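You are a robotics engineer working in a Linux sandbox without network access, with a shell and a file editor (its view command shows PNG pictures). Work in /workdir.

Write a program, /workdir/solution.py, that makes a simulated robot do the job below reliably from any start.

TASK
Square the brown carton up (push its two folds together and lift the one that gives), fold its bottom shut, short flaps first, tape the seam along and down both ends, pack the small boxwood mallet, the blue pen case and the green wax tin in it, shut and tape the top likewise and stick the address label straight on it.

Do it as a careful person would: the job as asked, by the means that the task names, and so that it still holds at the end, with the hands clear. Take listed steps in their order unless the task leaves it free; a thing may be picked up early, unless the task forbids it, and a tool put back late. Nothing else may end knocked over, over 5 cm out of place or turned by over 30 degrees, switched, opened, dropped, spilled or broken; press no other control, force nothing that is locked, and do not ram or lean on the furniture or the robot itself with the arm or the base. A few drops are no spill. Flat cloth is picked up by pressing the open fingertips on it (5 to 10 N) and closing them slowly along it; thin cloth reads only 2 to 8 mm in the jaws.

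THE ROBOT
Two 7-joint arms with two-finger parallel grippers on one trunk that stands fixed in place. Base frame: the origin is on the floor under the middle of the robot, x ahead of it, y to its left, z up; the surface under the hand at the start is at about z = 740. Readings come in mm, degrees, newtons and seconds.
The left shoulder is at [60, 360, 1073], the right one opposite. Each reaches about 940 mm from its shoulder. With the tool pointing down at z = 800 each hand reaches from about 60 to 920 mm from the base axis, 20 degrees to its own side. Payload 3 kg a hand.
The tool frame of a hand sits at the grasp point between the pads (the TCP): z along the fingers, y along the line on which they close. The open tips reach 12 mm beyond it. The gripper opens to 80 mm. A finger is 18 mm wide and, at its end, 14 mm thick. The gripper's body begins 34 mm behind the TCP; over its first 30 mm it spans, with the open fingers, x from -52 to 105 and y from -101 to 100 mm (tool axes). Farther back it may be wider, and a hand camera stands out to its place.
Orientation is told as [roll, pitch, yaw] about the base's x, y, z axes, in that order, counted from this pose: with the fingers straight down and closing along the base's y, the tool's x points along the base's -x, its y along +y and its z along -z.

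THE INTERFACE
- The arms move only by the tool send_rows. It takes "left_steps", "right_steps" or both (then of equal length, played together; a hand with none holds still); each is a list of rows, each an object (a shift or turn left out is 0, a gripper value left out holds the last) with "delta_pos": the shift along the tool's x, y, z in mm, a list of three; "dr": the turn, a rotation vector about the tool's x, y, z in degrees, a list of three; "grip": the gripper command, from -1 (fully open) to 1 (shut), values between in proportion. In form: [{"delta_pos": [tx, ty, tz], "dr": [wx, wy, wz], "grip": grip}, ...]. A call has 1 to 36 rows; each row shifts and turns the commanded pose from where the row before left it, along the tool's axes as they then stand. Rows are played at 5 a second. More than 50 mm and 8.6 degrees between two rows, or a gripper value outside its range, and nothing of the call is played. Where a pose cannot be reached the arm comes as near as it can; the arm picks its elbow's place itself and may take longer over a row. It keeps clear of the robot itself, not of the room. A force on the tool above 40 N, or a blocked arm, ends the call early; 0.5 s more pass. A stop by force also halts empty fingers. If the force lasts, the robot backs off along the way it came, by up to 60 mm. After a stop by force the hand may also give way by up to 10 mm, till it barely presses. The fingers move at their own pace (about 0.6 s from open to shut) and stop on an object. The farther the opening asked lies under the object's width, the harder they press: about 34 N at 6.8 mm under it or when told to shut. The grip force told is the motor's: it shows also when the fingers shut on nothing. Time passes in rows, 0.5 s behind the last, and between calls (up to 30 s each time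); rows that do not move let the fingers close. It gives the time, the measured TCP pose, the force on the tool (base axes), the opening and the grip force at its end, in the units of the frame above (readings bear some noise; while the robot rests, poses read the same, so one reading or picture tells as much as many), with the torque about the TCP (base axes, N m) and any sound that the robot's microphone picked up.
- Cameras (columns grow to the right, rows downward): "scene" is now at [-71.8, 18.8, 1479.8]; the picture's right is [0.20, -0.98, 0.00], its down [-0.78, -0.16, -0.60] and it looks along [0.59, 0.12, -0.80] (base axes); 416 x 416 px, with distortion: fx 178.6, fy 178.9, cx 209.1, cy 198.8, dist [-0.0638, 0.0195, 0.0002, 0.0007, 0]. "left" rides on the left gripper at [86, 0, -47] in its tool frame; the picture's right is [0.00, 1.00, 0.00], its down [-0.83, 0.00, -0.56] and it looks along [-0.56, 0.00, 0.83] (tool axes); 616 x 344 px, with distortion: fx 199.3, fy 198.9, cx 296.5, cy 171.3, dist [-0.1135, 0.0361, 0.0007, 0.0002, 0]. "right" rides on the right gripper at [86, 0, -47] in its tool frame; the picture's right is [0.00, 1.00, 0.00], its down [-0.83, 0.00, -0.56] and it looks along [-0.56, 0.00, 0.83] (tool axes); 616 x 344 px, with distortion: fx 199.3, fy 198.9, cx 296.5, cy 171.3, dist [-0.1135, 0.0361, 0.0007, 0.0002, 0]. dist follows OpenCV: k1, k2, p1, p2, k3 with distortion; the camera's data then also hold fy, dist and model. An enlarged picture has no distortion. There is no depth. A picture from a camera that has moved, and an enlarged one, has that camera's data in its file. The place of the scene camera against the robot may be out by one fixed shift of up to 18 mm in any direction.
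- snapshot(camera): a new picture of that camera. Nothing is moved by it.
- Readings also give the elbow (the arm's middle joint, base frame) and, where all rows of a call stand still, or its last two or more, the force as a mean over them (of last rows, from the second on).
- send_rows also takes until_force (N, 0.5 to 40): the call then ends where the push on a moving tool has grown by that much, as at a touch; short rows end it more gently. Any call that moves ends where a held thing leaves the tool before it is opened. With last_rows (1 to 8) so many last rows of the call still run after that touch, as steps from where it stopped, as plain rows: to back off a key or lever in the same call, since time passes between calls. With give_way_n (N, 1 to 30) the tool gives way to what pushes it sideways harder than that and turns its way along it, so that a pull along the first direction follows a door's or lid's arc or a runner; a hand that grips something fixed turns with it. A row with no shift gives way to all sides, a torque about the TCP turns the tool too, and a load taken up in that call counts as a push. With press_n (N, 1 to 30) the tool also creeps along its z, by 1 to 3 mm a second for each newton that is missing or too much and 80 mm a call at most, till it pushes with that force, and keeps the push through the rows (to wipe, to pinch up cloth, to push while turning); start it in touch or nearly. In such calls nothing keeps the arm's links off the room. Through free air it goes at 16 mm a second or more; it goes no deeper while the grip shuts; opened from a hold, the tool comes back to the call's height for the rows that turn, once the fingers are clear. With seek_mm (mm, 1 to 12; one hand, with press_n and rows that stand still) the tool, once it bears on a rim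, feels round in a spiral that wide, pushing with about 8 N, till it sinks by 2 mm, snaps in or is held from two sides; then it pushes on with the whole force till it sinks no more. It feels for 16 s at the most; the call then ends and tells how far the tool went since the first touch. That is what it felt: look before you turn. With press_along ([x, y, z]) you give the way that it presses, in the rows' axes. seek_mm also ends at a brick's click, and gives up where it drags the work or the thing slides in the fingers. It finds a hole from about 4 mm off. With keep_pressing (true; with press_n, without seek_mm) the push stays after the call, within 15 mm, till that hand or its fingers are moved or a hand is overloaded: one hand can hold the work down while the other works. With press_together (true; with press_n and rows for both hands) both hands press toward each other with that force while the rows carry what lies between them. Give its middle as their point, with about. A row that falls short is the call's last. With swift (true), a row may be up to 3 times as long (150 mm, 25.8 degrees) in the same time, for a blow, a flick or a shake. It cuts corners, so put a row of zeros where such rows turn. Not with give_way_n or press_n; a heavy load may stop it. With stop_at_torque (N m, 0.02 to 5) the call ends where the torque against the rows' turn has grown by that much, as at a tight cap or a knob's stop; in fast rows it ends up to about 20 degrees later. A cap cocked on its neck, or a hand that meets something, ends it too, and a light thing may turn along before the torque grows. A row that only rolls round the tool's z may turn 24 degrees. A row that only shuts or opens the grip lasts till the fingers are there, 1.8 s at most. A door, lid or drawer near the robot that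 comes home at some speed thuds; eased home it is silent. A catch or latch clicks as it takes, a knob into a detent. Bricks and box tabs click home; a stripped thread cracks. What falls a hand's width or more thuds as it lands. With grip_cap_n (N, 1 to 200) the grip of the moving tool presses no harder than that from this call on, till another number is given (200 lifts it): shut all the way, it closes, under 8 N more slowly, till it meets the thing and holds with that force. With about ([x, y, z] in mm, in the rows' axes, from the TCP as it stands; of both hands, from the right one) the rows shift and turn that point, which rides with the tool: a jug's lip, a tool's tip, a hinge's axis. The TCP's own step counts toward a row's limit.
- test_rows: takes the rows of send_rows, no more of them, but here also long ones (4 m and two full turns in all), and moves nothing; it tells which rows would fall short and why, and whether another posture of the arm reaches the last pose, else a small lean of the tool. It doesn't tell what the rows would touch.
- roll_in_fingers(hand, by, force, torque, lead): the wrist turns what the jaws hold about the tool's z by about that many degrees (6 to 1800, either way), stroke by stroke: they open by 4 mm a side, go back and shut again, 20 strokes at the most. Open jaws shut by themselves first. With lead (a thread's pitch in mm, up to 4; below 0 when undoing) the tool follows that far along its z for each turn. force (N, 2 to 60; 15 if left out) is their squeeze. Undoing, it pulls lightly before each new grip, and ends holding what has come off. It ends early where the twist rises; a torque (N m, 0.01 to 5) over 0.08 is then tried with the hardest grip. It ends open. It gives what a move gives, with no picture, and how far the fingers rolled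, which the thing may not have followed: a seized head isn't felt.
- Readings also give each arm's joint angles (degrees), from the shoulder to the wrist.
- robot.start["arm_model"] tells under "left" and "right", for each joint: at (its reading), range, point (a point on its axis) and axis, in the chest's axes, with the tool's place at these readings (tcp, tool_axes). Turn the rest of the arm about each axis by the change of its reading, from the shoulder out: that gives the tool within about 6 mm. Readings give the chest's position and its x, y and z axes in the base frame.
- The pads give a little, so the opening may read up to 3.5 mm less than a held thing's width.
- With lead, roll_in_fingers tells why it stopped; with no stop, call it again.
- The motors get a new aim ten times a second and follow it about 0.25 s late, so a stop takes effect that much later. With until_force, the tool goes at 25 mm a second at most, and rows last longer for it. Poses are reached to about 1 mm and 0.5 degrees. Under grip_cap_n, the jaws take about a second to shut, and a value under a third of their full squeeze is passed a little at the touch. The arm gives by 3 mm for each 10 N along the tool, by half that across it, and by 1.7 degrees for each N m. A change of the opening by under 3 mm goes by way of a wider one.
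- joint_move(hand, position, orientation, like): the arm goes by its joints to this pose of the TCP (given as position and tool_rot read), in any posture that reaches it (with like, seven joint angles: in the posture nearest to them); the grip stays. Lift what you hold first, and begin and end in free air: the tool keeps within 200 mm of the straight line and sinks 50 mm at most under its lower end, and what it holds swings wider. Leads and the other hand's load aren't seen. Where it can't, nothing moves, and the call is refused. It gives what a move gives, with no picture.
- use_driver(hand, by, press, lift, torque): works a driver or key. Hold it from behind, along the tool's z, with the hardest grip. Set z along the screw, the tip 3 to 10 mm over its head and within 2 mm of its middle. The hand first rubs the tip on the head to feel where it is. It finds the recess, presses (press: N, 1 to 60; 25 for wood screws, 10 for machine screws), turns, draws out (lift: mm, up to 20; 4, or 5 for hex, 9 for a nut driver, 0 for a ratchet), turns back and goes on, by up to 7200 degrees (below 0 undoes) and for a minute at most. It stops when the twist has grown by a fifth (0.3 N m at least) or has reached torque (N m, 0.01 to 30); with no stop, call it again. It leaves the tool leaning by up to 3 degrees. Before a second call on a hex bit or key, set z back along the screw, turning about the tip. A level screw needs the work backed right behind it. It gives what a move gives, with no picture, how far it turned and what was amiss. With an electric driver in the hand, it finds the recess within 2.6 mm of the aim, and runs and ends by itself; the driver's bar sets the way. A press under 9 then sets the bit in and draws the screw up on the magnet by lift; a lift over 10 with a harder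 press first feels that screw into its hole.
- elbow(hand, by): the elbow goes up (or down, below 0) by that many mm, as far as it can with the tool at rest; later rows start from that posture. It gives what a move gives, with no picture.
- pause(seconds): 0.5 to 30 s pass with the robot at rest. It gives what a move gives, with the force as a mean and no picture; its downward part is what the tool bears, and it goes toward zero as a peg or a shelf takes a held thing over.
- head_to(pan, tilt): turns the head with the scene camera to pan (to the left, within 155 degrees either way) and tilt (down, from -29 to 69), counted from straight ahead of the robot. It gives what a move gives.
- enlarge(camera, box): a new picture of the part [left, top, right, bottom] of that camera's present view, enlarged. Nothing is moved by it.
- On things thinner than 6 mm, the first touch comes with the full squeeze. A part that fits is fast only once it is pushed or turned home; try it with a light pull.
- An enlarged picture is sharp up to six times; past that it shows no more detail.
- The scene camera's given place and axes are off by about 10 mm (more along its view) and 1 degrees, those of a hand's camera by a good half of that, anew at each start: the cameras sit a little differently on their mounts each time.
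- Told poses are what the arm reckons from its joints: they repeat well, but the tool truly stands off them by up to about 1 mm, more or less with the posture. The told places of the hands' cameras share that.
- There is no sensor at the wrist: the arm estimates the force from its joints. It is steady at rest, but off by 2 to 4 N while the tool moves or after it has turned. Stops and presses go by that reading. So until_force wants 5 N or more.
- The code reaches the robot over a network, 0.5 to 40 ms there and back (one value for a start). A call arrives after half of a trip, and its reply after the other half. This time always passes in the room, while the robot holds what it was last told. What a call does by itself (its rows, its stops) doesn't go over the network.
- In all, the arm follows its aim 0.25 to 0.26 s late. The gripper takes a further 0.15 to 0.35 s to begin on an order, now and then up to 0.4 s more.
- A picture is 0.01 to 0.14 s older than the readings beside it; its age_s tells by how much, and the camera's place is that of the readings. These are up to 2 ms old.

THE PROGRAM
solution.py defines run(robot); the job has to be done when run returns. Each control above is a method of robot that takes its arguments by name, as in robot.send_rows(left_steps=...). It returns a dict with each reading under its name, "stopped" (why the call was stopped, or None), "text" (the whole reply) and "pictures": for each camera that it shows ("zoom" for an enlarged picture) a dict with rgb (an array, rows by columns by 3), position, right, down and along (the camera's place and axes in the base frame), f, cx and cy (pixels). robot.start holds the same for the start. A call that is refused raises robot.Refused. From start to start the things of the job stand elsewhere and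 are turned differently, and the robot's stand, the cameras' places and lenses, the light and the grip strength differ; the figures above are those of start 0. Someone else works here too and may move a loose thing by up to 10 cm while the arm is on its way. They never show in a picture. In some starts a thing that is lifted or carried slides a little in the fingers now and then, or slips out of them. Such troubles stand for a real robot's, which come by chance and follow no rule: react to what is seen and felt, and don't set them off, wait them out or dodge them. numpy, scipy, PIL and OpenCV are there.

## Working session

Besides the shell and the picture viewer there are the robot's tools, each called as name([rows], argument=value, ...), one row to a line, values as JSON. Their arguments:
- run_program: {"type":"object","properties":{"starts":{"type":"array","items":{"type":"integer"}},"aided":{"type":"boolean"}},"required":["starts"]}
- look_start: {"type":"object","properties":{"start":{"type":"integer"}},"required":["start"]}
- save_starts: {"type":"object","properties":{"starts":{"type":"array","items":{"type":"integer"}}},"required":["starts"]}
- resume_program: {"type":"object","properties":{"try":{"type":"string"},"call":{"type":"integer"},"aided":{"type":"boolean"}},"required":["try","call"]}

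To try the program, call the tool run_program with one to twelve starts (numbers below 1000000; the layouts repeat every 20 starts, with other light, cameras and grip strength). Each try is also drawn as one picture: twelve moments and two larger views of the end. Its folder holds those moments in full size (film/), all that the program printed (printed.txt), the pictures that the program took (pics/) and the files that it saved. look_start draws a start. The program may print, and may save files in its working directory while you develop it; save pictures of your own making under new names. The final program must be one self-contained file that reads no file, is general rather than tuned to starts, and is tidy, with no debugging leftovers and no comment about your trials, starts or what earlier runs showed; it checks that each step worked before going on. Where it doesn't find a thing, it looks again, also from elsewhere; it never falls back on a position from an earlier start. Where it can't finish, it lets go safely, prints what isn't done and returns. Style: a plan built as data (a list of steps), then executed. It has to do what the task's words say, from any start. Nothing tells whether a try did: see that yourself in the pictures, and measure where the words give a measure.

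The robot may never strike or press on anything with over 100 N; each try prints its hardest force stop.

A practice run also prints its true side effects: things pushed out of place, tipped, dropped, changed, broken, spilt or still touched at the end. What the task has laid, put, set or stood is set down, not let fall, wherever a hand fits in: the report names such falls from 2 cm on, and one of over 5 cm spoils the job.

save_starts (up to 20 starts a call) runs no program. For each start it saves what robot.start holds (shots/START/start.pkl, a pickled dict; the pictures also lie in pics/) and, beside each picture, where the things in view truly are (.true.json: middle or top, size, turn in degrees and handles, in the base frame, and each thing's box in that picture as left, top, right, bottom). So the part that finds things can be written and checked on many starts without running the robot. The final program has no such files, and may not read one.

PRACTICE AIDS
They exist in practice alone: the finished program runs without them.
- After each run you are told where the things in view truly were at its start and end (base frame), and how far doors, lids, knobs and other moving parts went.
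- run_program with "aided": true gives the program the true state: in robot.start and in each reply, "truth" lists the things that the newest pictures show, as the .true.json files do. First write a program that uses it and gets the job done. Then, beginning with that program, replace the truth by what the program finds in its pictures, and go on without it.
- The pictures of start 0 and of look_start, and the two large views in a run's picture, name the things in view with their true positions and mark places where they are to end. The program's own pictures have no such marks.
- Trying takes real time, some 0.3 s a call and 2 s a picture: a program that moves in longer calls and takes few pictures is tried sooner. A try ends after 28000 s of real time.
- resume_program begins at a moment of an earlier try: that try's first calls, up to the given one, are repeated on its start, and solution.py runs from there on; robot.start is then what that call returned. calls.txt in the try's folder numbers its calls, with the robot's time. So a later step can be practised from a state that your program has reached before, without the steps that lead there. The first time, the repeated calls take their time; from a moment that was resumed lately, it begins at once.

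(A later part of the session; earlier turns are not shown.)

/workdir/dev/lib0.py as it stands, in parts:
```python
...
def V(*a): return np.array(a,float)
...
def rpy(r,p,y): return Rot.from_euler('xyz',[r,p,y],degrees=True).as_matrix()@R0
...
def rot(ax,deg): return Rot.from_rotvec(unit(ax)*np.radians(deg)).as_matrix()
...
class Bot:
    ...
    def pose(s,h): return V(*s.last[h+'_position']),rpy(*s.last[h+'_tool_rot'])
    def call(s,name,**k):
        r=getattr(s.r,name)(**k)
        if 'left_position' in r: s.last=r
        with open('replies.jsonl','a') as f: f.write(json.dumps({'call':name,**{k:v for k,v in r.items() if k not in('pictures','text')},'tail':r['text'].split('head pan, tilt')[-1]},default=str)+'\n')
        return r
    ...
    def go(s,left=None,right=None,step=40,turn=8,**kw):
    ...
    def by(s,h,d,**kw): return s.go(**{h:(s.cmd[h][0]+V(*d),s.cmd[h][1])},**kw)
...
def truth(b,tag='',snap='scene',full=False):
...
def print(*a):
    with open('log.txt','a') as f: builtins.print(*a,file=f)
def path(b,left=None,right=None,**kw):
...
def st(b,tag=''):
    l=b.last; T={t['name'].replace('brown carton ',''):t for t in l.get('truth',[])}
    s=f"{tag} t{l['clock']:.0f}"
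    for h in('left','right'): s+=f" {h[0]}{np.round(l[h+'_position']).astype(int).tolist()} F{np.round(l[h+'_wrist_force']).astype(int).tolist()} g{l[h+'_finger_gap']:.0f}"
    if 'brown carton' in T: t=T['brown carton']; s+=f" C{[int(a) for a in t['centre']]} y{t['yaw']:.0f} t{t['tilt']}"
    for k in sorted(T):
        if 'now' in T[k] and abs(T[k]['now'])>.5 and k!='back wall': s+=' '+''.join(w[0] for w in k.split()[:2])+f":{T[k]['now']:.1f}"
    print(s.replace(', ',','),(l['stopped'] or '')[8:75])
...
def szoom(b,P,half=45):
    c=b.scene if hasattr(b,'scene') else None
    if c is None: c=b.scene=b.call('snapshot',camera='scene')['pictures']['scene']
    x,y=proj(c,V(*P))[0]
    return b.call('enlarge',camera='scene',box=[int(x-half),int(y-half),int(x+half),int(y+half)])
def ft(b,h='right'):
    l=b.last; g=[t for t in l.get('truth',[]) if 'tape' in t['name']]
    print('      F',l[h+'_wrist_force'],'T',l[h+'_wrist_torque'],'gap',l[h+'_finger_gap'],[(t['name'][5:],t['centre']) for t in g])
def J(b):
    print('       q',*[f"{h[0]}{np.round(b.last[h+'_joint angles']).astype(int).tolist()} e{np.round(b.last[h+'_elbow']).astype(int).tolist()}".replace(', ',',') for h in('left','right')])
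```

```bash
cd /workdir; dev/out
```

```text
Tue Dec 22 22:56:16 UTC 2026
 C[492, -55, 742] y-90 t0 bb:0 bt:0 bw:81.3 fb:0.3 ft:0.1 lb:0 lt:0 lw:98.7 rb:0.1 
 t22 l[490,134,757] F[4,7,-1] g60 r[490,-169,912] F[0,-8,3] g60 C[492,-55,742] y-90 t0 lw:96.7 
 t23 l[490,132,756] F[2,0,-2] g60 r[489,-175,891] F[-1,-3,2] g60 C[492,-54,742] y-90 t0 lw:94.7 
palm t25 l[490,133,756] F[2,-1,-2] g60 r[490,-175,882] F[1,-3,1] g60 C[492,-50,742] y-90 t0 lw:93.5 in row 7 (right hand): the force on the tool changed by as much as 
 t27 l[490,142,759] F[2,-2,-3] g60 r[490,-174,882] F[1,-1,2] g60 C[492,-50,742] y-90 t0 lw:93.9 rw:93.9 
   RESYNC left 8 1.2
 t30 l[489,317,974] F[1,-3,-2] g60 r[489,-174,882] F[1,-1,0] g60 C[492,-50,742] y-90 t0 lw:93.7 rw:93.7 
 C[492, -50, 742] y-90 t0 bb:0 bt:0 bw:86.3 fb:0.3 ft:0.1 lw:93.7 rb:0.1 rw:93.7 
[ 489.6 -175.2  882.1] [ 490.         -172.71197583  882.22906462]
100 t32 l[489,317,974] F[2,-2,-4] g60 r[491,-158,877] F[1,-2,5] g60 C[492,-43,742] y-90 t0 lw:98.3 rw:98.3 
      F [0.6, -1.8, 4.8] T [0.25, 0.02, -0.06] gap 60.1 []
110 t34 l[489,317,974] F[1,0,-2] g60 r[491,-138,867] F[1,-2,6] g60 C[491,-33,742] y-90 t0 lw:103.9 rw:103.9 
      F [0.9, -1.9, 6.1] T [0.11, -0.03, 0.01] gap 60.1 []
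120 t36 l[490,317,974] F[4,-3,-3] g60 r[491,-120,858] F[2,-2,1] g60 C[491,-33,742] y-90 t0 lw:114.3 rw:114.3 
      F [1.9, -1.5, 1.4] T [0.04, 0.12, 0.01] gap 60.1 []
128 t38 l[490,317,974] F[3,-2,-3] g60 r[490,-107,848] F[1,-1,0] g60 C[491,-30,742] y-90 t0 lw:121.5 rw:121.5 
      F [0.9, -1.2, -0.3] T [-0.02, -0.01, -0.04] gap 60.1 []
134 t40 l[490,317,974] F[2,-1,-3] g60 r[490,-98,840] F[1,0,-1] g60 C[491,-24,742] y-90 t0 lw:125.5 rw:125.5 
      F [0.9, 0, -0.6] T [-0.09, -0.02, -0.05] gap 60.1 []
 t60 l[490,317,974] F[3,-1,-2] g60 r[490,-97,840] F[1,0,-1] g60 C[491,-24,742] y-90 t0 lw:125.5 rw:125.5 
      F [0.6, -0.2, -0.9] T [-0.04, -0.06, -0.05] gap 60.1 []
 t63 l[490,317,974] F[3,-2,-2] g60 r[490,-156,873] F[1,1,-1] g60 C[491,-19,742] y-90 t0 lw:91.6 rw:91.6 
 t65 l[490,317,974] F[2,-2,-2] g60 r[490,-226,923] F[1,-1,0] g60 C[491,-19,742] y-90 t0 lw:74.8 rw:74.8 
 t77 l[490,317,974] F[1,-1,-3] g60 r[490,-276,974] F[-1,0,-1] g60 C[491,-19,742] y-90 t0 lw:74.8 rw:74.8 
 t87 l[490,317,974] F[1,-1,-2] g60 r[490,-276,974] F[0,1,0] g60 C[491,-19,742] y-90 t0 lw:74.8 rw:74.8 
 t98 l[490,317,974] F[2,-2,-3] g60 r[490,-276,974] F[0,0,-1] g60 C[491,-19,742] y-90 t0 lw:74.8 rw:74.8 
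34 97.9 s enlarge
```

```bash
cd /workdir; cat runs/018_start0/calls.txt | tr '\n' ';'; cat dev/lib0.py > solution.py; cat >> solution.py <<'E'
def run(robot):
    b=Bot(robot); RL=rpy(0,0,-90); RR=rpy(0,0,90); Z=V(0,0,1)
    truth(b)
    for i in range(4):
        r=b.by('right',(0,6,-7),step=2,until_force=7); b.call('pause',seconds=.5); st(b); ft(b)
        if r['stopped']: break
    b.by('right',(0,0,-3)); b.call('pause',seconds=20); st(b); ft(b)
    b.by('right',(0,-50,45),step=8); b.by('right',(0,-70,40),step=8); st(b); b.by('right',(0,-50,50))
    b.go(left=(V(480,300,1050),RL),right=(V(400,-250,1000),RR)); st(b)
    T=truth(b); c=V(*T['back bottom flap']['pivot']); h=c[2]-740; yg=(c[1]+T['inside']['top'][1])/2; xp=c[0]+51+136
    def Gp(psi): t=np.radians(psi); return V(xp-262*np.cos(t)+h*np.sin(t),yg,740+262*np.sin(t)+h*np.cos(t))
    R=rot((0,1,0),-45)@RR
    b.go(right=(Gp(0)+V(-30,0,-15)-R[:,1]*40-R[:,2]*30,R,-1)); st(b); J(b)
    b.go(right=(Gp(0)+V(-30,0,-15)-R[:,1]*40,R),step=15)
    b.go(right=(Gp(0)+V(-5,0,-15)-R[:,1]*40,R),step=10); st(b,'hook'); J(b)
    path(b,right=[(Gp(a)-R[:,1]*np.interp(a,[10,45],[40,6]),R,np.interp(a,[10,45],[-1,.7])) for a in range(0,46,3)]); st(b)
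    b.go(right=(Gp(45),R,1)); st(b,'pinch')
    path(b,right=[(Gp(a)+V(-(a-45)*4.5,0,min(10,a-45)),rot((0,1,0),a-90)@RR) for a in range(48,91,3)]); st(b); J(b)
    p=b.cmd['right'][0]; C0=p-V(85,0,0); C1=V(500,-60,p[2])
    path(b,right=[(C0+(C1-C0)*a/90+rot(Z,-a)@V(85,0,0),rot(Z,-a)@RR) for a in range(5,91,5)]); st(b)
    b.by('right',(0,0,-10),step=3); st(b); J(b)
    truth(b,full=True); szoom(b,(500,-60,900),50)
E
```

```text
1 3.1 s send_rows;2 4.6 s send_rows;3 7.3 s send_rows;4 8.0 s send_rows;5 9.6 s send_rows;6 11.2 s send_rows;7 12.9 s send_rows;8 14.8 s send_rows;9 18.5 s send_rows;10 21.0 s send_rows;11 21.1 s snapshot;12 21.9 s send_rows;13 23.4 s send_rows;14 25.4 s send_rows;15 25.4 s snapshot;16 25.5 s enlarge;17 26.8 s send_rows;18 27.9 s send_rows;19 29.6 s send_rows;20 29.6 s snapshot;21 31.5 s send_rows;22 33.6 s send_rows;23 35.8 s send_rows;24 37.7 s send_rows;25 39.6 s send_rows;26 39.6 s enlarge;27 60.1 s pause;28 62.6 s send_rows;29 65.4 s send_rows;30 66.3 s send_rows;31 76.8 s pause;32 87.3 s pause;33 97.8 s pause;34 97.9 s enlarge;
```

resume_program(try="runs/018_start0", call=24, aided=true)

```text
start 0: the program crashed; ended at 76 s after 16 calls; force stops 0; side effects: none; picture: runs/019_start0/film.png
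truly, at the start (base frame, mm): brown carton middle [410.0, -5.0, 742.0], turned -90.0 degrees; small boxwood mallet middle [299.0, 252.0, 765.0], turned 0.0 degrees; brown carton inside top [365.0, -5.0, 828.0], turned -90.0 degrees; blue pen case middle [463.0, 255.0, 752.0], turned -88.0 degrees; green wax tin middle [385.0, 210.0, 752.0], turned -90.0 degrees; address label middle [570.0, 235.0, 815.0], turned -90.0 degrees; brown carton left wall middle [410.0, 30.0, 749.0], turned to 2.0 degrees (shut 90.0, open 0.0); brown carton left bottom flap middle [320.0, 30.0, 749.0], turned to 0.0 degrees (shut 90.0, open 0.0); brown carton left top flap middle [500.0, 30.0, 749.0], turned to 0.0 degrees (shut 90.0, open 0.0); brown carton front bottom flap middle [316.0, -5.0, 742.0], turned to 0.0 degrees (shut 90.0, open 0.0); brown carton front top flap middle [504.0, -5.0, 742.0], turned to 0.0 degrees (shut 90.0, open 0.0); brown carton back wall middle [410.0, -175.0, 752.0], turned to 178.0 degrees (shut 90.0, open 0.0); label feeder middle [596.0, 235.0, 777.0], turned -90.0 degrees; brown carton back bottom flap middle [316.0, -175.0, 752.0], turned to 0.0 degrees (shut 90.0, open 0.0); brown carton back top flap middle [504.0, -175.0, 752.0], turned to 0.0 degrees (shut 90.0, open 0.0)
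truly, at the end (base frame, mm): brown carton middle [491.0, -2.0, 742.0], turned -90.0 degrees; small boxwood mallet middle [299.0, 252.0, 765.0], turned 0.0 degrees; blue pen case middle [463.0, 255.0, 752.0], turned -88.0 degrees; green wax tin middle [385.0, 210.0, 752.0], turned -90.0 degrees; address label middle [570.0, 235.0, 815.0], turned -90.0 degrees; brown carton right bottom flap middle [400.0, -140.0, 826.0], turned to 0.1 degrees (shut 90.0, open 0.0); brown carton right wall middle [490.0, -140.0, 827.0], turned to 78.5 degrees (shut 90.0, open 0.0); brown carton back bottom flap middle [397.0, -35.0, 912.0], turned to 0.0 degrees (shut 90.0, open 0.0); brown carton back wall middle [491.0, -36.0, 912.0], turned to 101.5 degrees (shut 90.0, open 0.0); brown carton right top flap middle [580.0, -141.0, 826.0], turned to 0.0 degrees (shut 90.0, open 0.0); blue tape gun middle [419.0, -416.0, 769.0], turned 10.0 degrees; brown carton back top flap middle [585.0, -36.0, 912.0], turned to 0.0 degrees (shut 90.0, open 0.0); brown carton left wall middle [492.0, 103.0, 827.0], turned to 78.5 degrees (shut 90.0, open 0.0); label feeder middle [596.0, 235.0, 777.0], turned -90.0 degrees; brown carton left bottom flap middle [402.0, 104.0, 827.0], turned to -0.0 degrees (shut 90.0, open 0.0); brown carton left top flap middle [582.0, 101.0, 827.0], turned to 1.3 degrees (shut 90.0, open 0.0)
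truly, parts that move: brown carton left wall turns from 90 (shut) to 0 (open) degrees: 2 at the start, 2 to 127.4 on the way, 78.5 at the end; brown carton left bottom flap turns from 90 (shut) to 0 (open) degrees: 0 at the start, 0 to 0 on the way, -0 at the end; brown carton left top flap turns from 90 (shut) to 0 (open) degrees: 0 at the start, 0 to 1.4 on the way, 1.3 at the end; brown carton front bottom flap turns from 90 (shut) to 0 (open) degrees: 0 at the start, 0 to 0.3 on the way, 0.3 at the end; brown carton front top flap turns from 90 (shut) to 0 (open) degrees: 0 at the start, 0 to 0.1 on the way, 0.1 at the end; brown carton back wall turns from 90 (shut) to 0 (open) degrees: 178 at the start, 52.6 to 178 on the way, 101.5 at the end; brown carton back bottom flap turns from 90 (shut) to 0 (open) degrees: 0 at the start, 0 to 0 on the way, 0 at the end; brown carton back top flap turns from 90 (shut) to 0 (open) degrees: 0 at the start, 0 to 0 on the way, 0 at the end
Traceback (most recent call last):
  File "solution.py", line 128, in run
    T=truth(b); c=V(*T['back bottom flap']['pivot']); h=c[2]-740; yg=(c[1]+T['inside']['top'][1])/2; xp=c[0]+51+136
                                                                           ~^^^^^^^^^^
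KeyError: 'inside'
```

```bash
cd /workdir; dev/out
```

```text
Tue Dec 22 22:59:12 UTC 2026
 C[491, -30, 742] y-90 t0 bb:0 bt:0 bw:58.5 fb:0.3 ft:0.1 lb:0 lw:121.5 rb:0.1 rt:-0 rw:121.5 
 t40 l[490,317,974] F[2,-1,-3] g60 r[490,-101,841] F[0,0,1] g60 C[491,-29,742] y-90 t0 lw:125.8 rw:125.8 
      F [0.1, 0.5, 1.1] T [-0.04, 0.01, 0] gap 60.1 []
 t43 l[490,317,974] F[2,-1,-2] g60 r[490,-95,834] F[-1,0,0] g60 C[491,-20,742] y-90 t0 lw:127.2 rw:127.2 
      F [-0.7, 0, -0.3] T [0.02, -0.1, 0.01] gap 60.1 []
 t45 l[490,317,974] F[3,-1,-1] g60 r[490,-89,827] F[0,-1,2] g60 C[491,-9,742] y-90 t0 lw:127.2 rw:127.2 
      F [0.4, -1, 1.9] T [0.15, 0.04, -0.02] gap 60.1 []
 t48 l[490,317,974] F[3,-2,-2] g60 r[491,-86,823] F[0,-1,0] g60 C[491,-3,742] y-90 t0 lt:1.3 lw:127.1 rw:127.1 
      F [-0.4, -0.9, -0.4] T [0.04, -0.03, -0.06] gap 60.1 []
 t69 l[490,317,974] F[1,-2,-4] g60 r[491,-87,820] F[-1,-3,2] g60 C[491,-2,742] y-90 t0 lt:1.3 lw:127.4 rw:127.4 
      F [-0.8, -3.3, 1.5] T [0.1, -0.1, -0.08] gap 60.1 []
 t74 l[490,317,974] F[2,0,-3] g60 r[490,-207,904] F[-1,1,-1] g60 C[491,-2,742] y-90 t0 lt:1.3 lw:78.5 rw:78.5 
 t76 l[480,300,1049] F[2,-3,-3] g60 r[400,-250,1000] F[0,-1,-2] g60 C[491,-2,742] y-90 t0 lt:1.3 lw:78.5 rw:78.5 
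 C[491, -2, 742] y-90 t0 bb:0 bt:0 bw:101.5 lb:-0 lt:1.3 lw:78.5 rb:0.1 rt:0 rw:78.5 
40 76.4 s snapshot
```

```bash
cd /workdir; cat dev/lib0.py > solution.py; cat >> solution.py <<'E'
def run(robot):
    b=Bot(robot); RL=rpy(0,0,-90); RR=rpy(0,0,90); Z=V(0,0,1); R1=rpy(0,0,0)
    truth(b); yl=133
    b.go(left=(V(490,yl,758),RL,-.5),right=(V(490,-238,900),RR,1)); st(b)
    b.go(right=(V(490,-243,900),R1)); st(b)
    y0=yl-320.5
    b.go(right=(V(490,y0-20,890),R1),step=8); b.go(right=(V(490,y0,884),R1),step=5); st(b)
    b.by('right',(0,0,-12),step=1,until_force=5); st(b,'palm'); ft(b); z0=b.pose('right')[0][2]
    szoom(b,(490,-100,850),50)
    b.by('left',(0,40,60)); b.by('left',(0,150,150)); st(b)
    def P(th):
        a=np.radians(th-90); return V(490,y0+25+170*np.sin(a)-max(25,14+46*np.tan(a))+(th-90)*.2,z0-170+170*np.cos(a))
    for A in([92,94,96,98,100],[102,104,106,108,110],[112,114,116,118,120],[122,124,126,128,130],[132,134,135],[136],[137]):
        path(b,right=[(P(t),R1) for t in list(A)+[A[-1]]*3]); st(b,A[-1])
    szoom(b,(490,-100,850),50)
    b.call('pause',seconds=20); st(b); ft(b)
    path(b,right=[(P(t)+V(0,-3,6),R1) for t in range(133,80,-3)]); st(b)
    b.by('right',(0,-40,70))
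    b.go(left=(V(480,300,1050),RL),right=(V(400,-250,1000),RR)); st(b)
    T=truth(b); c=V(*T['back bottom flap']['pivot']); h=c[2]-740; yg=c[1]; xp=c[0]+51+136
    def Gp(psi): t=np.radians(psi); return V(xp-262*np.cos(t)+h*np.sin(t),yg,740+262*np.sin(t)+h*np.cos(t))
    R=rot((0,1,0),-45)@RR
    b.go(right=(Gp(0)+V(-30,0,-15)-R[:,1]*40-R[:,2]*30,R,-1)); st(b); J(b)
    b.go(right=(Gp(0)+V(-30,0,-15)-R[:,1]*40,R),step=15)
    b.go(right=(Gp(0)+V(-5,0,-15)-R[:,1]*40,R),step=10); st(b,'hook'); J(b)
    path(b,right=[(Gp(a)-R[:,1]*np.interp(a,[10,45],[40,6]),R,np.interp(a,[10,45],[-1,.7])) for a in range(0,46,3)]); st(b)
    b.go(right=(Gp(45),R,1)); st(b,'pinch')
    path(b,right=[(Gp(a)+V(-(a-45)*4.5,0,min(10,a-45)),rot((0,1,0),a-90)@RR) for a in range(48,91,3)]); st(b); J(b)
    p=b.cmd['right'][0]; C0=p-V(85,0,0); C1=V(500,-60,p[2])
    path(b,right=[(C0+(C1-C0)*a/90+rot(Z,-a)@V(85,0,0),rot(Z,-a)@RR) for a in range(5,91,5)]); st(b)
    b.by('right',(0,0,-10),step=3); st(b); J(b)
    truth(b,full=True); szoom(b,(500,-60,900),50)
E
```

```text
(no output)
```

resume_program(try="runs/014_start0", call=9, aided=true)

```text
start 0: the program ran to its end; ended at 89 s after 33 calls; force stops 2, the hardest at 40 N; side effects: order box back bottom is still touched; picture: runs/020_start0/film.png
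truly, at the start (base frame, mm): brown carton middle [410.0, -5.0, 742.0], turned -90.0 degrees; small boxwood mallet middle [299.0, 252.0, 765.0], turned 0.0 degrees; brown carton inside top [365.0, -5.0, 828.0], turned -90.0 degrees; blue pen case middle [463.0, 255.0, 752.0], turned -88.0 degrees; green wax tin middle [385.0, 210.0, 752.0], turned -90.0 degrees; address label middle [570.0, 235.0, 815.0], turned -90.0 degrees; brown carton left wall middle [410.0, 30.0, 749.0], turned to 2.0 degrees (shut 90.0, open 0.0); brown carton left bottom flap middle [320.0, 30.0, 749.0], turned to 0.0 degrees (shut 90.0, open 0.0); brown carton left top flap middle [500.0, 30.0, 749.0], turned to 0.0 degrees (shut 90.0, open 0.0); brown carton front bottom flap middle [316.0, -5.0, 742.0], turned to 0.0 degrees (shut 90.0, open 0.0); brown carton front top flap middle [504.0, -5.0, 742.0], turned to 0.0 degrees (shut 90.0, open 0.0); brown carton back wall middle [410.0, -175.0, 752.0], turned to 178.0 degrees (shut 90.0, open 0.0); label feeder middle [596.0, 235.0, 777.0], turned -90.0 degrees; brown carton back bottom flap middle [316.0, -175.0, 752.0], turned to 0.0 degrees (shut 90.0, open 0.0); brown carton back top flap middle [504.0, -175.0, 752.0], turned to 0.0 degrees (shut 90.0, open 0.0)
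truly, at the end (base frame, mm): brown carton middle [641.0, -38.0, 882.0], turned -179.0 degrees; small boxwood mallet middle [299.0, 252.0, 765.0], turned 0.0 degrees; brown carton inside top [641.0, -125.0, 927.0], turned -179.0 degrees; blue pen case middle [463.0, 255.0, 752.0], turned -88.0 degrees; green wax tin middle [385.0, 210.0, 752.0], turned -90.0 degrees; address label middle [570.0, 235.0, 815.0], turned -90.0 degrees; brown carton back bottom flap middle [502.0, -142.0, 973.0], turned to -0.4 degrees (shut 90.0, open 0.0); brown carton right bottom flap middle [449.0, -89.0, 967.0], turned to -0.1 degrees (shut 90.0, open 0.0); brown carton back wall middle [505.0, -143.0, 879.0], turned to 144.2 degrees (shut 90.0, open 0.0); brown carton right wall middle [452.0, -90.0, 877.0], turned to 35.8 degrees (shut 90.0, open 0.0); brown carton front bottom flap middle [639.0, -38.0, 976.0], turned to 0.3 degrees (shut 90.0, open 0.0); brown carton left bottom flap middle [692.0, -90.0, 974.0], turned to 0.0 degrees (shut 90.0, open 0.0); brown carton back top flap middle [507.0, -144.0, 786.0], turned to -0.0 degrees (shut 90.0, open 0.0); brown carton right top flap middle [454.0, -91.0, 788.0], turned to -0.0 degrees (shut 90.0, open 0.0); brown carton left wall middle [694.0, -91.0, 884.0], turned to 35.8 degrees (shut 90.0, open 0.0); brown carton front top flap middle [644.0, -40.0, 788.0], turned to 1.2 degrees (shut 90.0, open 0.0)
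truly, parts that move: brown carton left wall turns from 90 (shut) to 0 (open) degrees: 2 at the start, 2 to 65.8 on the way, 35.8 at the end; brown carton left bottom flap turns from 90 (shut) to 0 (open) degrees: 0 at the start, 0 to 0 on the way, 0 at the end; brown carton left top flap turns from 90 (shut) to 0 (open) degrees: 0 at the start, -0.9 to 0.5 on the way, 0.5 at the end; brown carton front bottom flap turns from 90 (shut) to 0 (open) degrees: 0 at the start, 0 to 0.3 on the way, 0.3 at the end; brown carton front top flap turns from 90 (shut) to 0 (open) degrees: 0 at the start, 0 to 2.1 on the way, 1.2 at the end; brown carton back wall turns from 90 (shut) to 0 (open) degrees: 178 at the start, 114.2 to 178 on the way, 144.2 at the end; brown carton back bottom flap turns from 90 (shut) to 0 (open) degrees: 0 at the start, -6.7 to 0 on the way, -0.4 at the end; brown carton back top flap turns from 90 (shut) to 0 (open) degrees: 0 at the start, 0 to 0 on the way, -0 at the end
```

```bash
cd /workdir; dev/out
```

```text
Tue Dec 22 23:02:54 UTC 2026
 C[493, -2, 744] y-90 t1 bb:0 bt:0 bw:120.3 fb:0.3 ft:0.1 lb:0 lt:0 lw:59.7 rb:0.1 
 t20 l[489,130,757] F[2,5,6] g60 r[490,-236,901] F[-1,-6,2] g0 C[482,-8,748] y-95 t3 lw:53.1 
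 t23 l[490,130,756] F[3,3,3] g60 r[491,-241,900] F[1,-5,2] g0 C[489,-6,749] y-91 t4 lw:50.2 
 t25 l[492,139,761] F[2,6,3] g60 r[492,-211,899] F[2,-6,2] g0 C[490,-5,742] y-91 t0 lw:65.8 in row 2 (right hand): the force on the tool passed its limit at 40
palm t26 l[492,140,761] F[2,2,0] g60 r[493,-211,899] F[0,-3,1] g0 C[490,-5,742] y-91 t0 lw:65.7 in row 3 (right hand): the force on the tool changed by as much as 
      F [-0.2, -3.4, 1.3] T [-0.05, -0.11, -0.02] gap 0 []
 t29 l[492,329,972] F[2,-2,-2] g60 r[493,-209,899] F[1,1,-1] g0 C[488,52,742] y-91 t0 lw:15 rw:15 
100 t31 l[492,329,972] F[3,-2,-3] g60 r[489,-154,896] F[-1,-1,-1] g0 C[488,52,742] y-91 t0 lw:15 rw:15 
110 t33 l[492,329,972] F[1,0,-2] g60 r[489,-129,889] F[0,-1,-1] g0 C[488,52,742] y-91 t0 lw:15 rw:15 
120 t36 l[492,329,972] F[3,-2,-3] g60 r[489,-110,876] F[1,0,-1] g0 C[488,52,742] y-91 t0 lw:15 rw:15 
130 t38 l[492,329,972] F[3,-1,-3] g60 r[488,-96,860] F[1,0,-1] g0 C[488,52,742] y-91 t0 lw:15 rw:15 
135 t39 l[492,329,972] F[2,-1,-3] g60 r[488,-91,850] F[0,0,-1] g0 C[488,52,742] y-91 t0 lw:15 rw:15 
136 t41 l[492,329,972] F[3,0,-2] g60 r[489,-90,847] F[0,0,-1] g0 C[488,52,742] y-91 t0 lw:15 rw:15 
137 t42 l[492,329,972] F[2,-1,-1] g60 r[489,-90,845] F[0,0,-1] g0 C[488,52,742] y-91 t0 lw:15 rw:15 
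 t62 l[492,329,972] F[3,-2,-2] g60 r[489,-90,845] F[0,0,-2] g0 C[488,52,742] y-91 t0 lw:15 
      F [0.2, -0.5, -1.7] T [0.05, -0.02, 0.03] gap 0 []
 t67 l[492,329,972] F[3,-2,-3] g60 r[490,-214,903] F[-1,1,-1] g0 C[488,52,742] y-91 t0 lw:15 
 t71 l[480,300,1050] F[1,-1,-2] g60 r[400,-249,1000] F[0,1,-1] g0 C[488,52,742] y-91 t0 lw:15 
 C[488, 52, 742] y-91 t0 bb:0 bt:0 bw:165 fb:0.3 lb:0 lt:0 lw:15 rb:0.1 
 t73 l[480,299,1050] F[2,-2,-3] g60 r[337,-111,824] F[-2,0,-2] g80 C[488,52,742] y-91 t0 lw:15 
       q l[1,-20,7,143,2,57,-84] e[28,351,1398] r[28,6,21,160,-117,38,70] e[142,-283,1380]
hook t75 l[480,299,1050] F[1,-2,-2] g60 r[384,-111,803] F[-3,0,-2] g80 C[489,52,742] y-90 t0 lw:14.8 
       q l[1,-20,7,143,2,57,-84] e[28,351,1398] r[25,14,17,153,-124,39,70] e[187,-273,1361]
 t78 l[480,299,1050] F[1,-3,-3] g60 r[477,-110,964] F[-3,1,-3] g12 C[519,43,819] y-85 t35 bb:-1.1 ft:1.5 lw:27.6 
pinch t80 l[480,299,1050] F[1,-1,-1] g60 r[473,-110,960] F[0,0,-3] g3 C[523,51,825] y-88 t38 bb:-6.7 ft:2.1 lt:-0.8 lw:21.5 
 t83 l[480,299,1050] F[3,-2,-3] g60 r[470,-110,1012] F[-1,0,-3] g3 C[387,43,885] y-90 t88 bb:-2.4 ft:1.4 lt:-0.9 lw:28.6 
       q l[1,-20,7,143,2,57,-84] e[28,351,1398] r[39,-7,-8,136,-1,51,-58] e[99,-342,1397]
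 t87 l[480,299,1050] F[2,-2,-4] g60 r[500,-143,1011] F[0,2,-2] g3 C[642,-42,886] y-179 t90 ft:1.3 lw:34.1 
 t89 l[480,299,1050] F[3,-1,-3] g60 r[502,-142,1008] F[3,-1,11] g3 C[641,-38,882] y-179 t89 ft:1.2 lw:35.8 
       q l[1,-20,7,143,2,57,-84] e[28,351,1398] r[31,-5,-5,134,0,51,26] e[111,-337,1395]
 C[641, -38, 882] y-179 t89 bb:-0.4 bt:-0 bw:144.2 fb:0.3 ft:1.2 lb:0 lw:35.8 rb:-0.1 rt:-0 rw:35.8 
      brown carton {'centre': [641, -38, 882], 'yaw': -179, 'tilt': 89}
      small boxwood mallet {'centre': [299, 252, 765], 'yaw': 0, 'tilt': 91}
      inside {'yaw': -179}
      blue pen case {'centre': [463, 255, 752], 'yaw': -88, 'tilt': 0}
      green wax tin {'centre': [385, 210, 752], 'yaw': -90, 'tilt': 0}
      address label {'centre': [570, 235, 815], 'yaw': -90, 'tilt': 0}
      back bottom flap {'centre': [502, -142, 973], 'handles': [[462, -143, 1007]], 'axis': [-1, -0.01, -0.03], 'pivot': [503, -143, 930]}
      right bottom flap {'centre': [449, -89, 967], 'handles': [[470, -73, 1003]], 'axis': [0.8, 0.59, 0.02], 'pivot': [451, -90, 924]}
      back wall {'centre': [504, -143, 879], 'axis': [-0.03, 0.01, 1], 'pivot': [385, -142, 876]}
      right wall {'centre': [452, -90, 878], 'axis': [-0.03, 0.01, 1], 'pivot': [521, -41, 879]}
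      front bottom flap {'centre': [639, -38, 976], 'handles': [[677, -37, 1012]], 'axis': [1, 0.01, 0.03], 'pivot': [640, -38, 933]}
      left bottom flap {'centre': [692, -90, 974], 'handles': [[669, -106, 1008]], 'axis': [-0.8, -0.59, -0.02], 'pivot': [693, -91, 931]}
      back top flap {'centre': [507, -144, 786], 'handles': [[508, -144, 751]], 'axis': [1, 0.01, 0.03], 'pivot': [506, -144, 829]}
      right top flap {'centre': [454, -91, 788], 'handles': [[455, -91, 753]], 'axis': [-0.8, -0.59, -0.02], 'pivot': [453, -91, 831]}
      left wall {'centre': [694, -91, 884], 'axis': [-0.03, 0.01, 1], 'pivot': [624, -140, 883]}
      front top flap {'centre': [644, -40, 788], 'handles': [[645, -41, 753]], 'axis': [-1, -0.01, -0.03], 'pivot': [642, -39, 831]}
42 88.7 s enlarge
```

View /workdir/view/m.png

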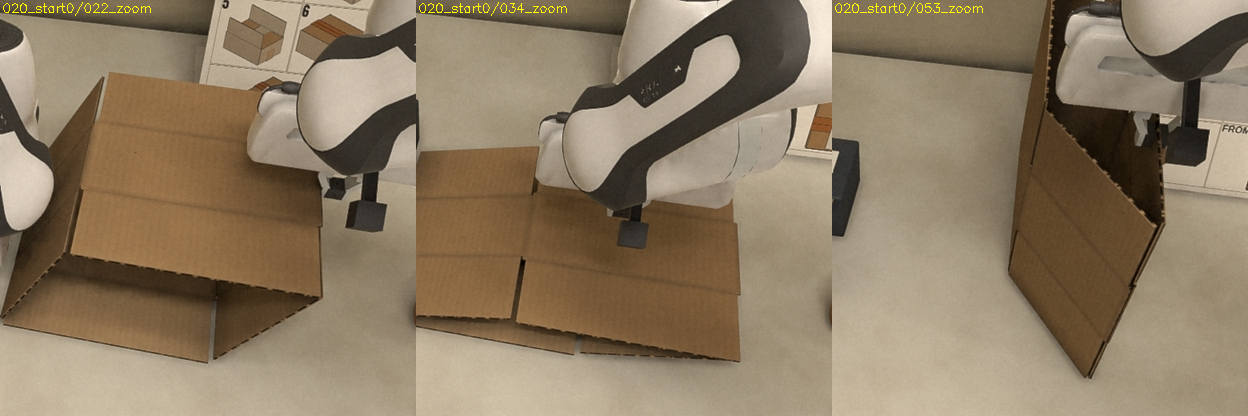

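```bash
cd /workdir; cat dev/lib0.py > solution.py; cat >> solution.py <<'E'
def run(robot):
    b=Bot(robot); RL=rpy(0,0,-90); RR=rpy(0,0,90); Z=V(0,0,1); Y=V(0,1,0)
    truth(b); HL=V(490,123,742); HR=HL-240*Y
    def PR(th,off=0):
        t=np.radians(th); F=HR+170*V(0,-np.cos(t),np.sin(t)); tau=np.interp(th,[92,117],[0,25]); Q=rot((1,0,0),-tau)
        n=-Y if th<90 else V(0,-np.sin(t),-np.cos(t))
        side=min(n@Q@V(0,9,z) for z in(-12,34)); top=min((Q@p)[2] for p in(V(0,10,34),V(0,20,35),V(0,52,44)))
        dz=np.interp(th,[17,60,85,92,108,115],[26,2,1,-1.5,-1.5,0])
        d=np.linalg.solve([n[1:],[0,1]],[2-side+off,1.75-top+dz+off])
        return F+V(0,*d)+Y*np.interp(th,[97,135],[0,10]),Q@RR,-.5
    def PL(th):
        t=np.radians(th); return HL+V(0,11+max(0,43-56/np.tan(t),43-94/np.tan(t))+np.interp(th,[45,60],[-1,2]),12),RL,-.5
    b.cmd['left']=(V(490,131,753),RL); b.cmd['right']=(V(490,-285,804),RR)
    for A in(range(20,51,3),range(53,72,3),range(74,91,3),[91,93,95,97]):
        r=path(b,right=[PR(t) for t in A],left=[PL(t) for t in A]); st(b,A[-1])
        if r['stopped']: return
    b.by('left',(0,40,60)); b.by('left',(0,150,150)); st(b)
    for A in([98,100],[102,104,106,108,110],[112,114,116,118,120],[122,124,126,128,130],[132,134,135],[136],[137]):
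        r=path(b,right=[PR(t) for t in list(A)+[A[-1]]*3]); st(b,A[-1])
        if r['stopped']: return
    szoom(b,(490,-100,850),50)
    b.call('pause',seconds=20); st(b); ft(b)
    path(b,right=[PR(t,np.interp(t,[100,135],[7,0])) for t in range(133,75,-3)]); st(b)
    b.by('right',(0,-40,70))
    b.go(left=(V(480,300,1050),RL),right=(V(400,-250,1000),RR)); st(b)
    T=truth(b); c=V(*T['back bottom flap']['pivot']); h=c[2]-740; yg=c[1]; xp=c[0]+51+136
    if h<160: return
    def Gp(psi): t=np.radians(psi); return V(xp-262*np.cos(t)+h*np.sin(t),yg,740+262*np.sin(t)+h*np.cos(t))
    R=rot((0,1,0),-45)@RR
    b.go(right=(Gp(0)+V(-30,0,-15)-R[:,1]*40-R[:,2]*30,R,-1)); st(b); J(b)
    b.go(right=(Gp(0)+V(-30,0,-15)-R[:,1]*40,R),step=15)
    b.go(right=(Gp(0)+V(-5,0,-15)-R[:,1]*40,R),step=10); st(b,'hook'); J(b)
    path(b,right=[(Gp(a)-R[:,1]*np.interp(a,[10,45],[40,6]),R,np.interp(a,[10,45],[-1,.7])) for a in range(0,46,3)]); st(b)
    b.go(right=(Gp(45),R,1)); st(b,'pinch')
    path(b,right=[(Gp(a)+V(-(a-45)*4.5,0,min(10,a-45)),rot((0,1,0),a-90)@RR) for a in range(48,91,3)]); st(b); J(b)
    p=b.cmd['right'][0]; C0=p-V(85,0,0); C1=V(500,-60,p[2])
    path(b,right=[(C0+(C1-C0)*a/90+rot(Z,-a)@V(85,0,0),rot(Z,-a)@RR) for a in range(5,91,5)]); st(b)
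    b.by('right',(0,0,-8),step=3); st(b); J(b)
    T=truth(b); szoom(b,(500,-60,900),50)
    print({k:v['pivot'] for k,v in T.items() if 'bottom' in k})
E
```

```text
(no output)
```

resume_program(try="runs/014_start0", call=8, aided=true)

```text
start 0: the program ran to its end; ended at 18 s after 2 calls; force stops 2, the hardest at 42 N; side effects: order box right is still touched; order box left is still touched; picture: runs/021_start0/film.png
truly, at the start (base frame, mm): brown carton middle [410.0, -5.0, 742.0], turned -90.0 degrees; small boxwood mallet middle [299.0, 252.0, 765.0], turned 0.0 degrees; brown carton inside top [365.0, -5.0, 828.0], turned -90.0 degrees; blue pen case middle [463.0, 255.0, 752.0], turned -88.0 degrees; green wax tin middle [385.0, 210.0, 752.0], turned -90.0 degrees; address label middle [570.0, 235.0, 815.0], turned -90.0 degrees; brown carton left wall middle [410.0, 30.0, 749.0], turned to 2.0 degrees (shut 90.0, open 0.0); brown carton left bottom flap middle [320.0, 30.0, 749.0], turned to 0.0 degrees (shut 90.0, open 0.0); brown carton left top flap middle [500.0, 30.0, 749.0], turned to 0.0 degrees (shut 90.0, open 0.0); brown carton front bottom flap middle [316.0, -5.0, 742.0], turned to 0.0 degrees (shut 90.0, open 0.0); brown carton front top flap middle [504.0, -5.0, 742.0], turned to 0.0 degrees (shut 90.0, open 0.0); brown carton back wall middle [410.0, -175.0, 752.0], turned to 178.0 degrees (shut 90.0, open 0.0); label feeder middle [596.0, 235.0, 777.0], turned -90.0 degrees; brown carton back bottom flap middle [316.0, -175.0, 752.0], turned to 0.0 degrees (shut 90.0, open 0.0); brown carton back top flap middle [504.0, -175.0, 752.0], turned to 0.0 degrees (shut 90.0, open 0.0)
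truly, at the end (base frame, mm): brown carton middle [492.0, 13.0, 742.0], turned -89.0 degrees; small boxwood mallet middle [299.0, 252.0, 765.0], turned 0.0 degrees; brown carton inside top [448.0, 13.0, 829.0], turned -89.0 degrees; blue pen case middle [463.0, 255.0, 752.0], turned -88.0 degrees; green wax tin middle [385.0, 210.0, 752.0], turned -90.0 degrees; address label middle [570.0, 235.0, 815.0], turned -90.0 degrees; brown carton left wall middle [492.0, 67.0, 798.0], turned to 38.2 degrees (shut 90.0, open 0.0); brown carton right wall middle [494.0, -175.0, 795.0], turned to 38.2 degrees (shut 90.0, open 0.0); brown carton left bottom flap middle [402.0, 67.0, 798.0], turned to 0.0 degrees (shut 90.0, open 0.0); brown carton left top flap middle [582.0, 68.0, 798.0], turned to 0.0 degrees (shut 90.0, open 0.0); brown carton right bottom flap middle [404.0, -176.0, 795.0], turned to 0.1 degrees (shut 90.0, open 0.0); brown carton back wall middle [493.0, -120.0, 851.0], turned to 141.8 degrees (shut 90.0, open 0.0); brown carton right top flap middle [584.0, -174.0, 795.0], turned to -0.0 degrees (shut 90.0, open 0.0); label feeder middle [596.0, 235.0, 777.0], turned -90.0 degrees; brown carton back bottom flap middle [399.0, -121.0, 851.0], turned to 0.0 degrees (shut 90.0, open 0.0); brown carton front bottom flap middle [398.0, 12.0, 742.0], turned to 0.3 degrees (shut 90.0, open 0.0)
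truly, parts that move: brown carton left wall turns from 90 (shut) to 0 (open) degrees: 2 at the start, 2 to 38.2 on the way, 38.2 at the end; brown carton left bottom flap turns from 90 (shut) to 0 (open) degrees: 0 at the start, 0 to 0 on the way, 0 at the end; brown carton left top flap turns from 90 (shut) to 0 (open) degrees: 0 at the start, 0 to 0 on the way, 0 at the end; brown carton front bottom flap turns from 90 (shut) to 0 (open) degrees: 0 at the start, 0 to 0.3 on the way, 0.3 at the end; brown carton front top flap turns from 90 (shut) to 0 (open) degrees: 0 at the start, 0 to 0.1 on the way, 0.1 at the end; brown carton back wall turns from 90 (shut) to 0 (open) degrees: 178 at the start, 141.8 to 178 on the way, 141.8 at the end; brown carton back bottom flap turns from 90 (shut) to 0 (open) degrees: 0 at the start, 0 to 0 on the way, 0 at the end; brown carton back top flap turns from 90 (shut) to 0 (open) degrees: 0 at the start, 0 to 0 on the way, 0 at the end
```

```bash
cd /workdir; dev/out
```

```text
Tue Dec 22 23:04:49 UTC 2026
 C[492, 3, 744] y-90 t1 bb:0 bw:163.3 fb:0.3 ft:0.1 lb:0 lt:0 lw:16.7 rb:0.1 
50 t18 l[490,144,752] F[2,0,-3] g60 r[492,-251,852] F[0,-4,1] g60 C[492,13,742] y-89 t0 lw:38.2 in row 11 (right hand): the force on the tool passed its limit at 4
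10 17.7 s send_rows
```

```bash
cd /workdir; python3 - <<'E'
s=open('solution.py').read()
a=s.index("    def PR(th,off=0):"); e=s.index("    def PL(th):")
s=s[:a]+'''    def PR(th,off=0):
        t=np.radians(th); d=np.interp(th,[78,96],[7,20])
        if th<90: return HR+V(0,-170*np.cos(t)-11-off,170*np.sin(t)-d+12),RR,-.5
        return HR+V(0,-(170-d)*np.cos(t)-2*np.sin(t)-9-off,(170-d)*np.sin(t)-2*np.cos(t)+12+off),RR,-.5
'''+s[e:]
s=s.replace("for t in range(133,75,-3)","for t in range(133,90,-3)").replace("b.by('right',(0,-40,70))","b.by('right',(0,-40,10),step=10); b.by('right',(0,-10,70))")
open('solution.py','w').write(s)
E
```

```text
(no output)
```

resume_program(try="runs/014_start0", call=8, aided=true)

```text
start 0: the program ran to its end; ended at 33 s after 11 calls; force stops 1, the hardest at 40 N; side effects: order box right is still touched; order box back is still touched; picture: runs/022_start0/film.png
truly, at the start (base frame, mm): brown carton middle [410.0, -5.0, 742.0], turned -90.0 degrees; small boxwood mallet middle [299.0, 252.0, 765.0], turned 0.0 degrees; brown carton inside top [365.0, -5.0, 828.0], turned -90.0 degrees; blue pen case middle [463.0, 255.0, 752.0], turned -88.0 degrees; green wax tin middle [385.0, 210.0, 752.0], turned -90.0 degrees; address label middle [570.0, 235.0, 815.0], turned -90.0 degrees; brown carton left wall middle [410.0, 30.0, 749.0], turned to 2.0 degrees (shut 90.0, open 0.0); brown carton left bottom flap middle [320.0, 30.0, 749.0], turned to 0.0 degrees (shut 90.0, open 0.0); brown carton left top flap middle [500.0, 30.0, 749.0], turned to 0.0 degrees (shut 90.0, open 0.0); brown carton front bottom flap middle [316.0, -5.0, 742.0], turned to 0.0 degrees (shut 90.0, open 0.0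); brown carton front top flap middle [504.0, -5.0, 742.0], turned to 0.0 degrees (shut 90.0, open 0.0); brown carton back wall middle [410.0, -175.0, 752.0], turned to 178.0 degrees (shut 90.0, open 0.0); label feeder middle [596.0, 235.0, 777.0], turned -90.0 degrees; brown carton back bottom flap middle [316.0, -175.0, 752.0], turned to 0.0 degrees (shut 90.0, open 0.0); brown carton back top flap middle [504.0, -175.0, 752.0], turned to 0.0 degrees (shut 90.0, open 0.0)
truly, at the end (base frame, mm): brown carton middle [488.0, 100.0, 742.0], turned -90.0 degrees; small boxwood mallet middle [299.0, 252.0, 765.0], turned 0.0 degrees; blue pen case middle [465.0, 299.0, 752.0], turned -91.0 degrees; green wax tin middle [385.0, 251.0, 752.0], turned -98.0 degrees; address label middle [571.0, 303.0, 815.0], turned -111.0 degrees; brown carton right wall middle [488.0, -19.0, 829.0], turned to 92.4 degrees (shut 90.0, open 0.0); brown carton right top flap middle [578.0, -19.0, 828.0], turned to -0.0 degrees (shut 90.0, open 0.0); brown carton right bottom flap middle [398.0, -18.0, 828.0], turned to 0.1 degrees (shut 90.0, open 0.0); brown carton back wall middle [488.0, 107.0, 915.0], turned to 87.6 degrees (shut 90.0, open 0.0); brown carton back top flap middle [582.0, 107.0, 915.0], turned to 0.0 degrees (shut 90.0, open 0.0); brown carton back bottom flap middle [394.0, 107.0, 914.0], turned to 1.5 degrees (shut 90.0, open 0.0); brown carton left wall middle [489.0, 225.0, 829.0], turned to 92.4 degrees (shut 90.0, open 0.0); brown carton front top flap middle [582.0, 99.0, 742.0], turned to 0.2 degrees (shut 90.0, open 0.0); brown carton front bottom flap middle [394.0, 100.0, 742.0], turned to 0.3 degrees (shut 90.0, open 0.0); brown carton left bottom flap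 middle [399.0, 225.0, 829.0], turned to 0.6 degrees (shut 90.0, open 0.0); brown carton left top flap middle [578.0, 222.0, 829.0], turned to 4.1 degrees (shut 90.0, open 0.0)
truly, parts that move: brown carton left wall turns from 90 (shut) to 0 (open) degrees: 2 at the start, 2 to 98.4 on the way, 92.4 at the end; brown carton left bottom flap turns from 90 (shut) to 0 (open) degrees: 0 at the start, 0 to 0.6 on the way, 0.6 at the end; brown carton left top flap turns from 90 (shut) to 0 (open) degrees: 0 at the start, 0 to 4.2 on the way, 4.1 at the end; brown carton front bottom flap turns from 90 (shut) to 0 (open) degrees: 0 at the start, 0 to 0.3 on the way, 0.3 at the end; brown carton front top flap turns from 90 (shut) to 0 (open) degrees: 0 at the start, 0 to 0.2 on the way, 0.2 at the end; brown carton back wall turns from 90 (shut) to 0 (open) degrees: 178 at the start, 81.6 to 178 on the way, 87.6 at the end; brown carton back bottom flap turns from 90 (shut) to 0 (open) degrees: 0 at the start, 0 to 2.5 on the way, 1.5 at the end; brown carton back top flap turns from 90 (shut) to 0 (open) degrees: 0 at the start, 0 to 0 on the way, 0 at the end
```

```bash
cd /workdir; dev/out
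```

```text
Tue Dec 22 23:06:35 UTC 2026
 C[492, 3, 744] y-90 t1 bb:0 bw:163.3 fb:0.3 lb:0 lt:0 lw:16.7 rb:0.1 rt:-0 rw:16.7 
50 t18 l[490,134,753] F[1,2,-5] g60 r[490,-238,879] F[0,-5,2] g60 C[492,2,742] y-90 t0 lw:50.2 rw:50.2 
71 t20 l[490,157,758] F[3,-1,6] g60 r[490,-186,909] F[-3,-7,1] g60 C[491,6,742] y-90 t0 lw:69.2 rw:69.2 
89 t21 l[490,176,758] F[3,1,2] g60 r[490,-133,918] F[-1,-6,12] g60 C[491,0,742] y-89 t0 lw:89.8 rw:89.8 
97 t22 l[489,185,757] F[-1,-9,2] g60 r[490,-115,906] F[-2,-16,8] g60 C[488,-5,742] y-89 t0 bb:2.5 lw:98.4 rw:98.4 
 t25 l[489,379,964] F[2,-2,-3] g60 r[490,-110,904] F[0,-1,1] g60 C[489,92,742] y-90 t0 bb:1.5 lb:0.6 lw:65.9 rw:65.9 
100 t27 l[490,379,964] F[2,-2,-2] g60 r[490,-102,903] F[0,0,1] g60 C[489,98,742] y-90 t0 bb:1.5 lb:0.6 lt:0.6 lw:66.5 rw:66.5 
110 t29 l[489,379,964] F[2,-1,-3] g60 r[490,-77,902] F[-1,-5,14] g60 C[489,98,742] y-90 t0 bb:1.5 lb:0.6 lt:1.1 lw:75.5 rw:75.5 
120 t31 l[490,379,964] F[3,-2,-3] g60 r[489,-53,886] F[-1,-2,0] g60 C[488,99,743] y-90 t0 bb:1.5 lb:0.6 lt:1.5 lw:83.6 rw:83.6 
130 t33 l[490,380,964] F[3,-1,-3] g60 r[490,-30,879] F[0,-1,1] g60 C[488,100,742] y-90 t0 bb:1.5 lb:0.6 lt:4.2 lw:92.4 rw:92.4 in row 8 (right hand): the force on the tool passed its limit at 40
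19 32.9 s send_rows
```

```bash
cd /workdir; python3 - <<'E'
s=open('solution.py').read()
a=s.index("    def PR(th,off=0):"); e=s.index("    b.cmd['left']=(V(490,131")
s=s[:a]+'''    def PR(th,off=0):
        t=np.radians(th); F=HR+170*V(0,-np.cos(t),np.sin(t)); tau=np.interp(th,[92,117],[0,25]); Q=rot((1,0,0),-tau)
        tb=np.radians(min(th,94)); back=max(0,43-56/np.tan(tb),43-94/np.tan(tb))
        n=-Y if th<90 else V(0,-np.sin(t),-np.cos(t))
        side=min(n@Q@V(0,9,z) for z in(-12,34)); top=min((Q@p)[2] for p in(V(0,10,34),V(0,20,35),V(0,52,44)))
        dz=np.interp(th,[80,92,108,115],[37,-2.5,-2.5,0])
        d=np.linalg.solve([n[1:],[0,1]],[2-side+off,1.75-top+dz+off])
        return F+V(0,*d)+Y*(np.interp(th,[97,135],[0,10])-back),Q@RR,-.5
    def PL(th): return HL+V(0,10,12),RL,-.5
'''+s[e:]
s=s.replace("range(74,91,3),[91,93,95,97]","[74,77]+list(range(80,91)),[91,92,93,94,94,94]").replace("for A in([98,100]","for A in([96,98,100]").replace("for t in range(133,90,-3)","for t in range(133,92,-3)")
s=s.replace("b.by('left',(0,40,60));","b.by('left',(0,10,0)); b.by('left',(0,10,60));")
open('solution.py','w').write(s)
E
```

```text
(no output)
```

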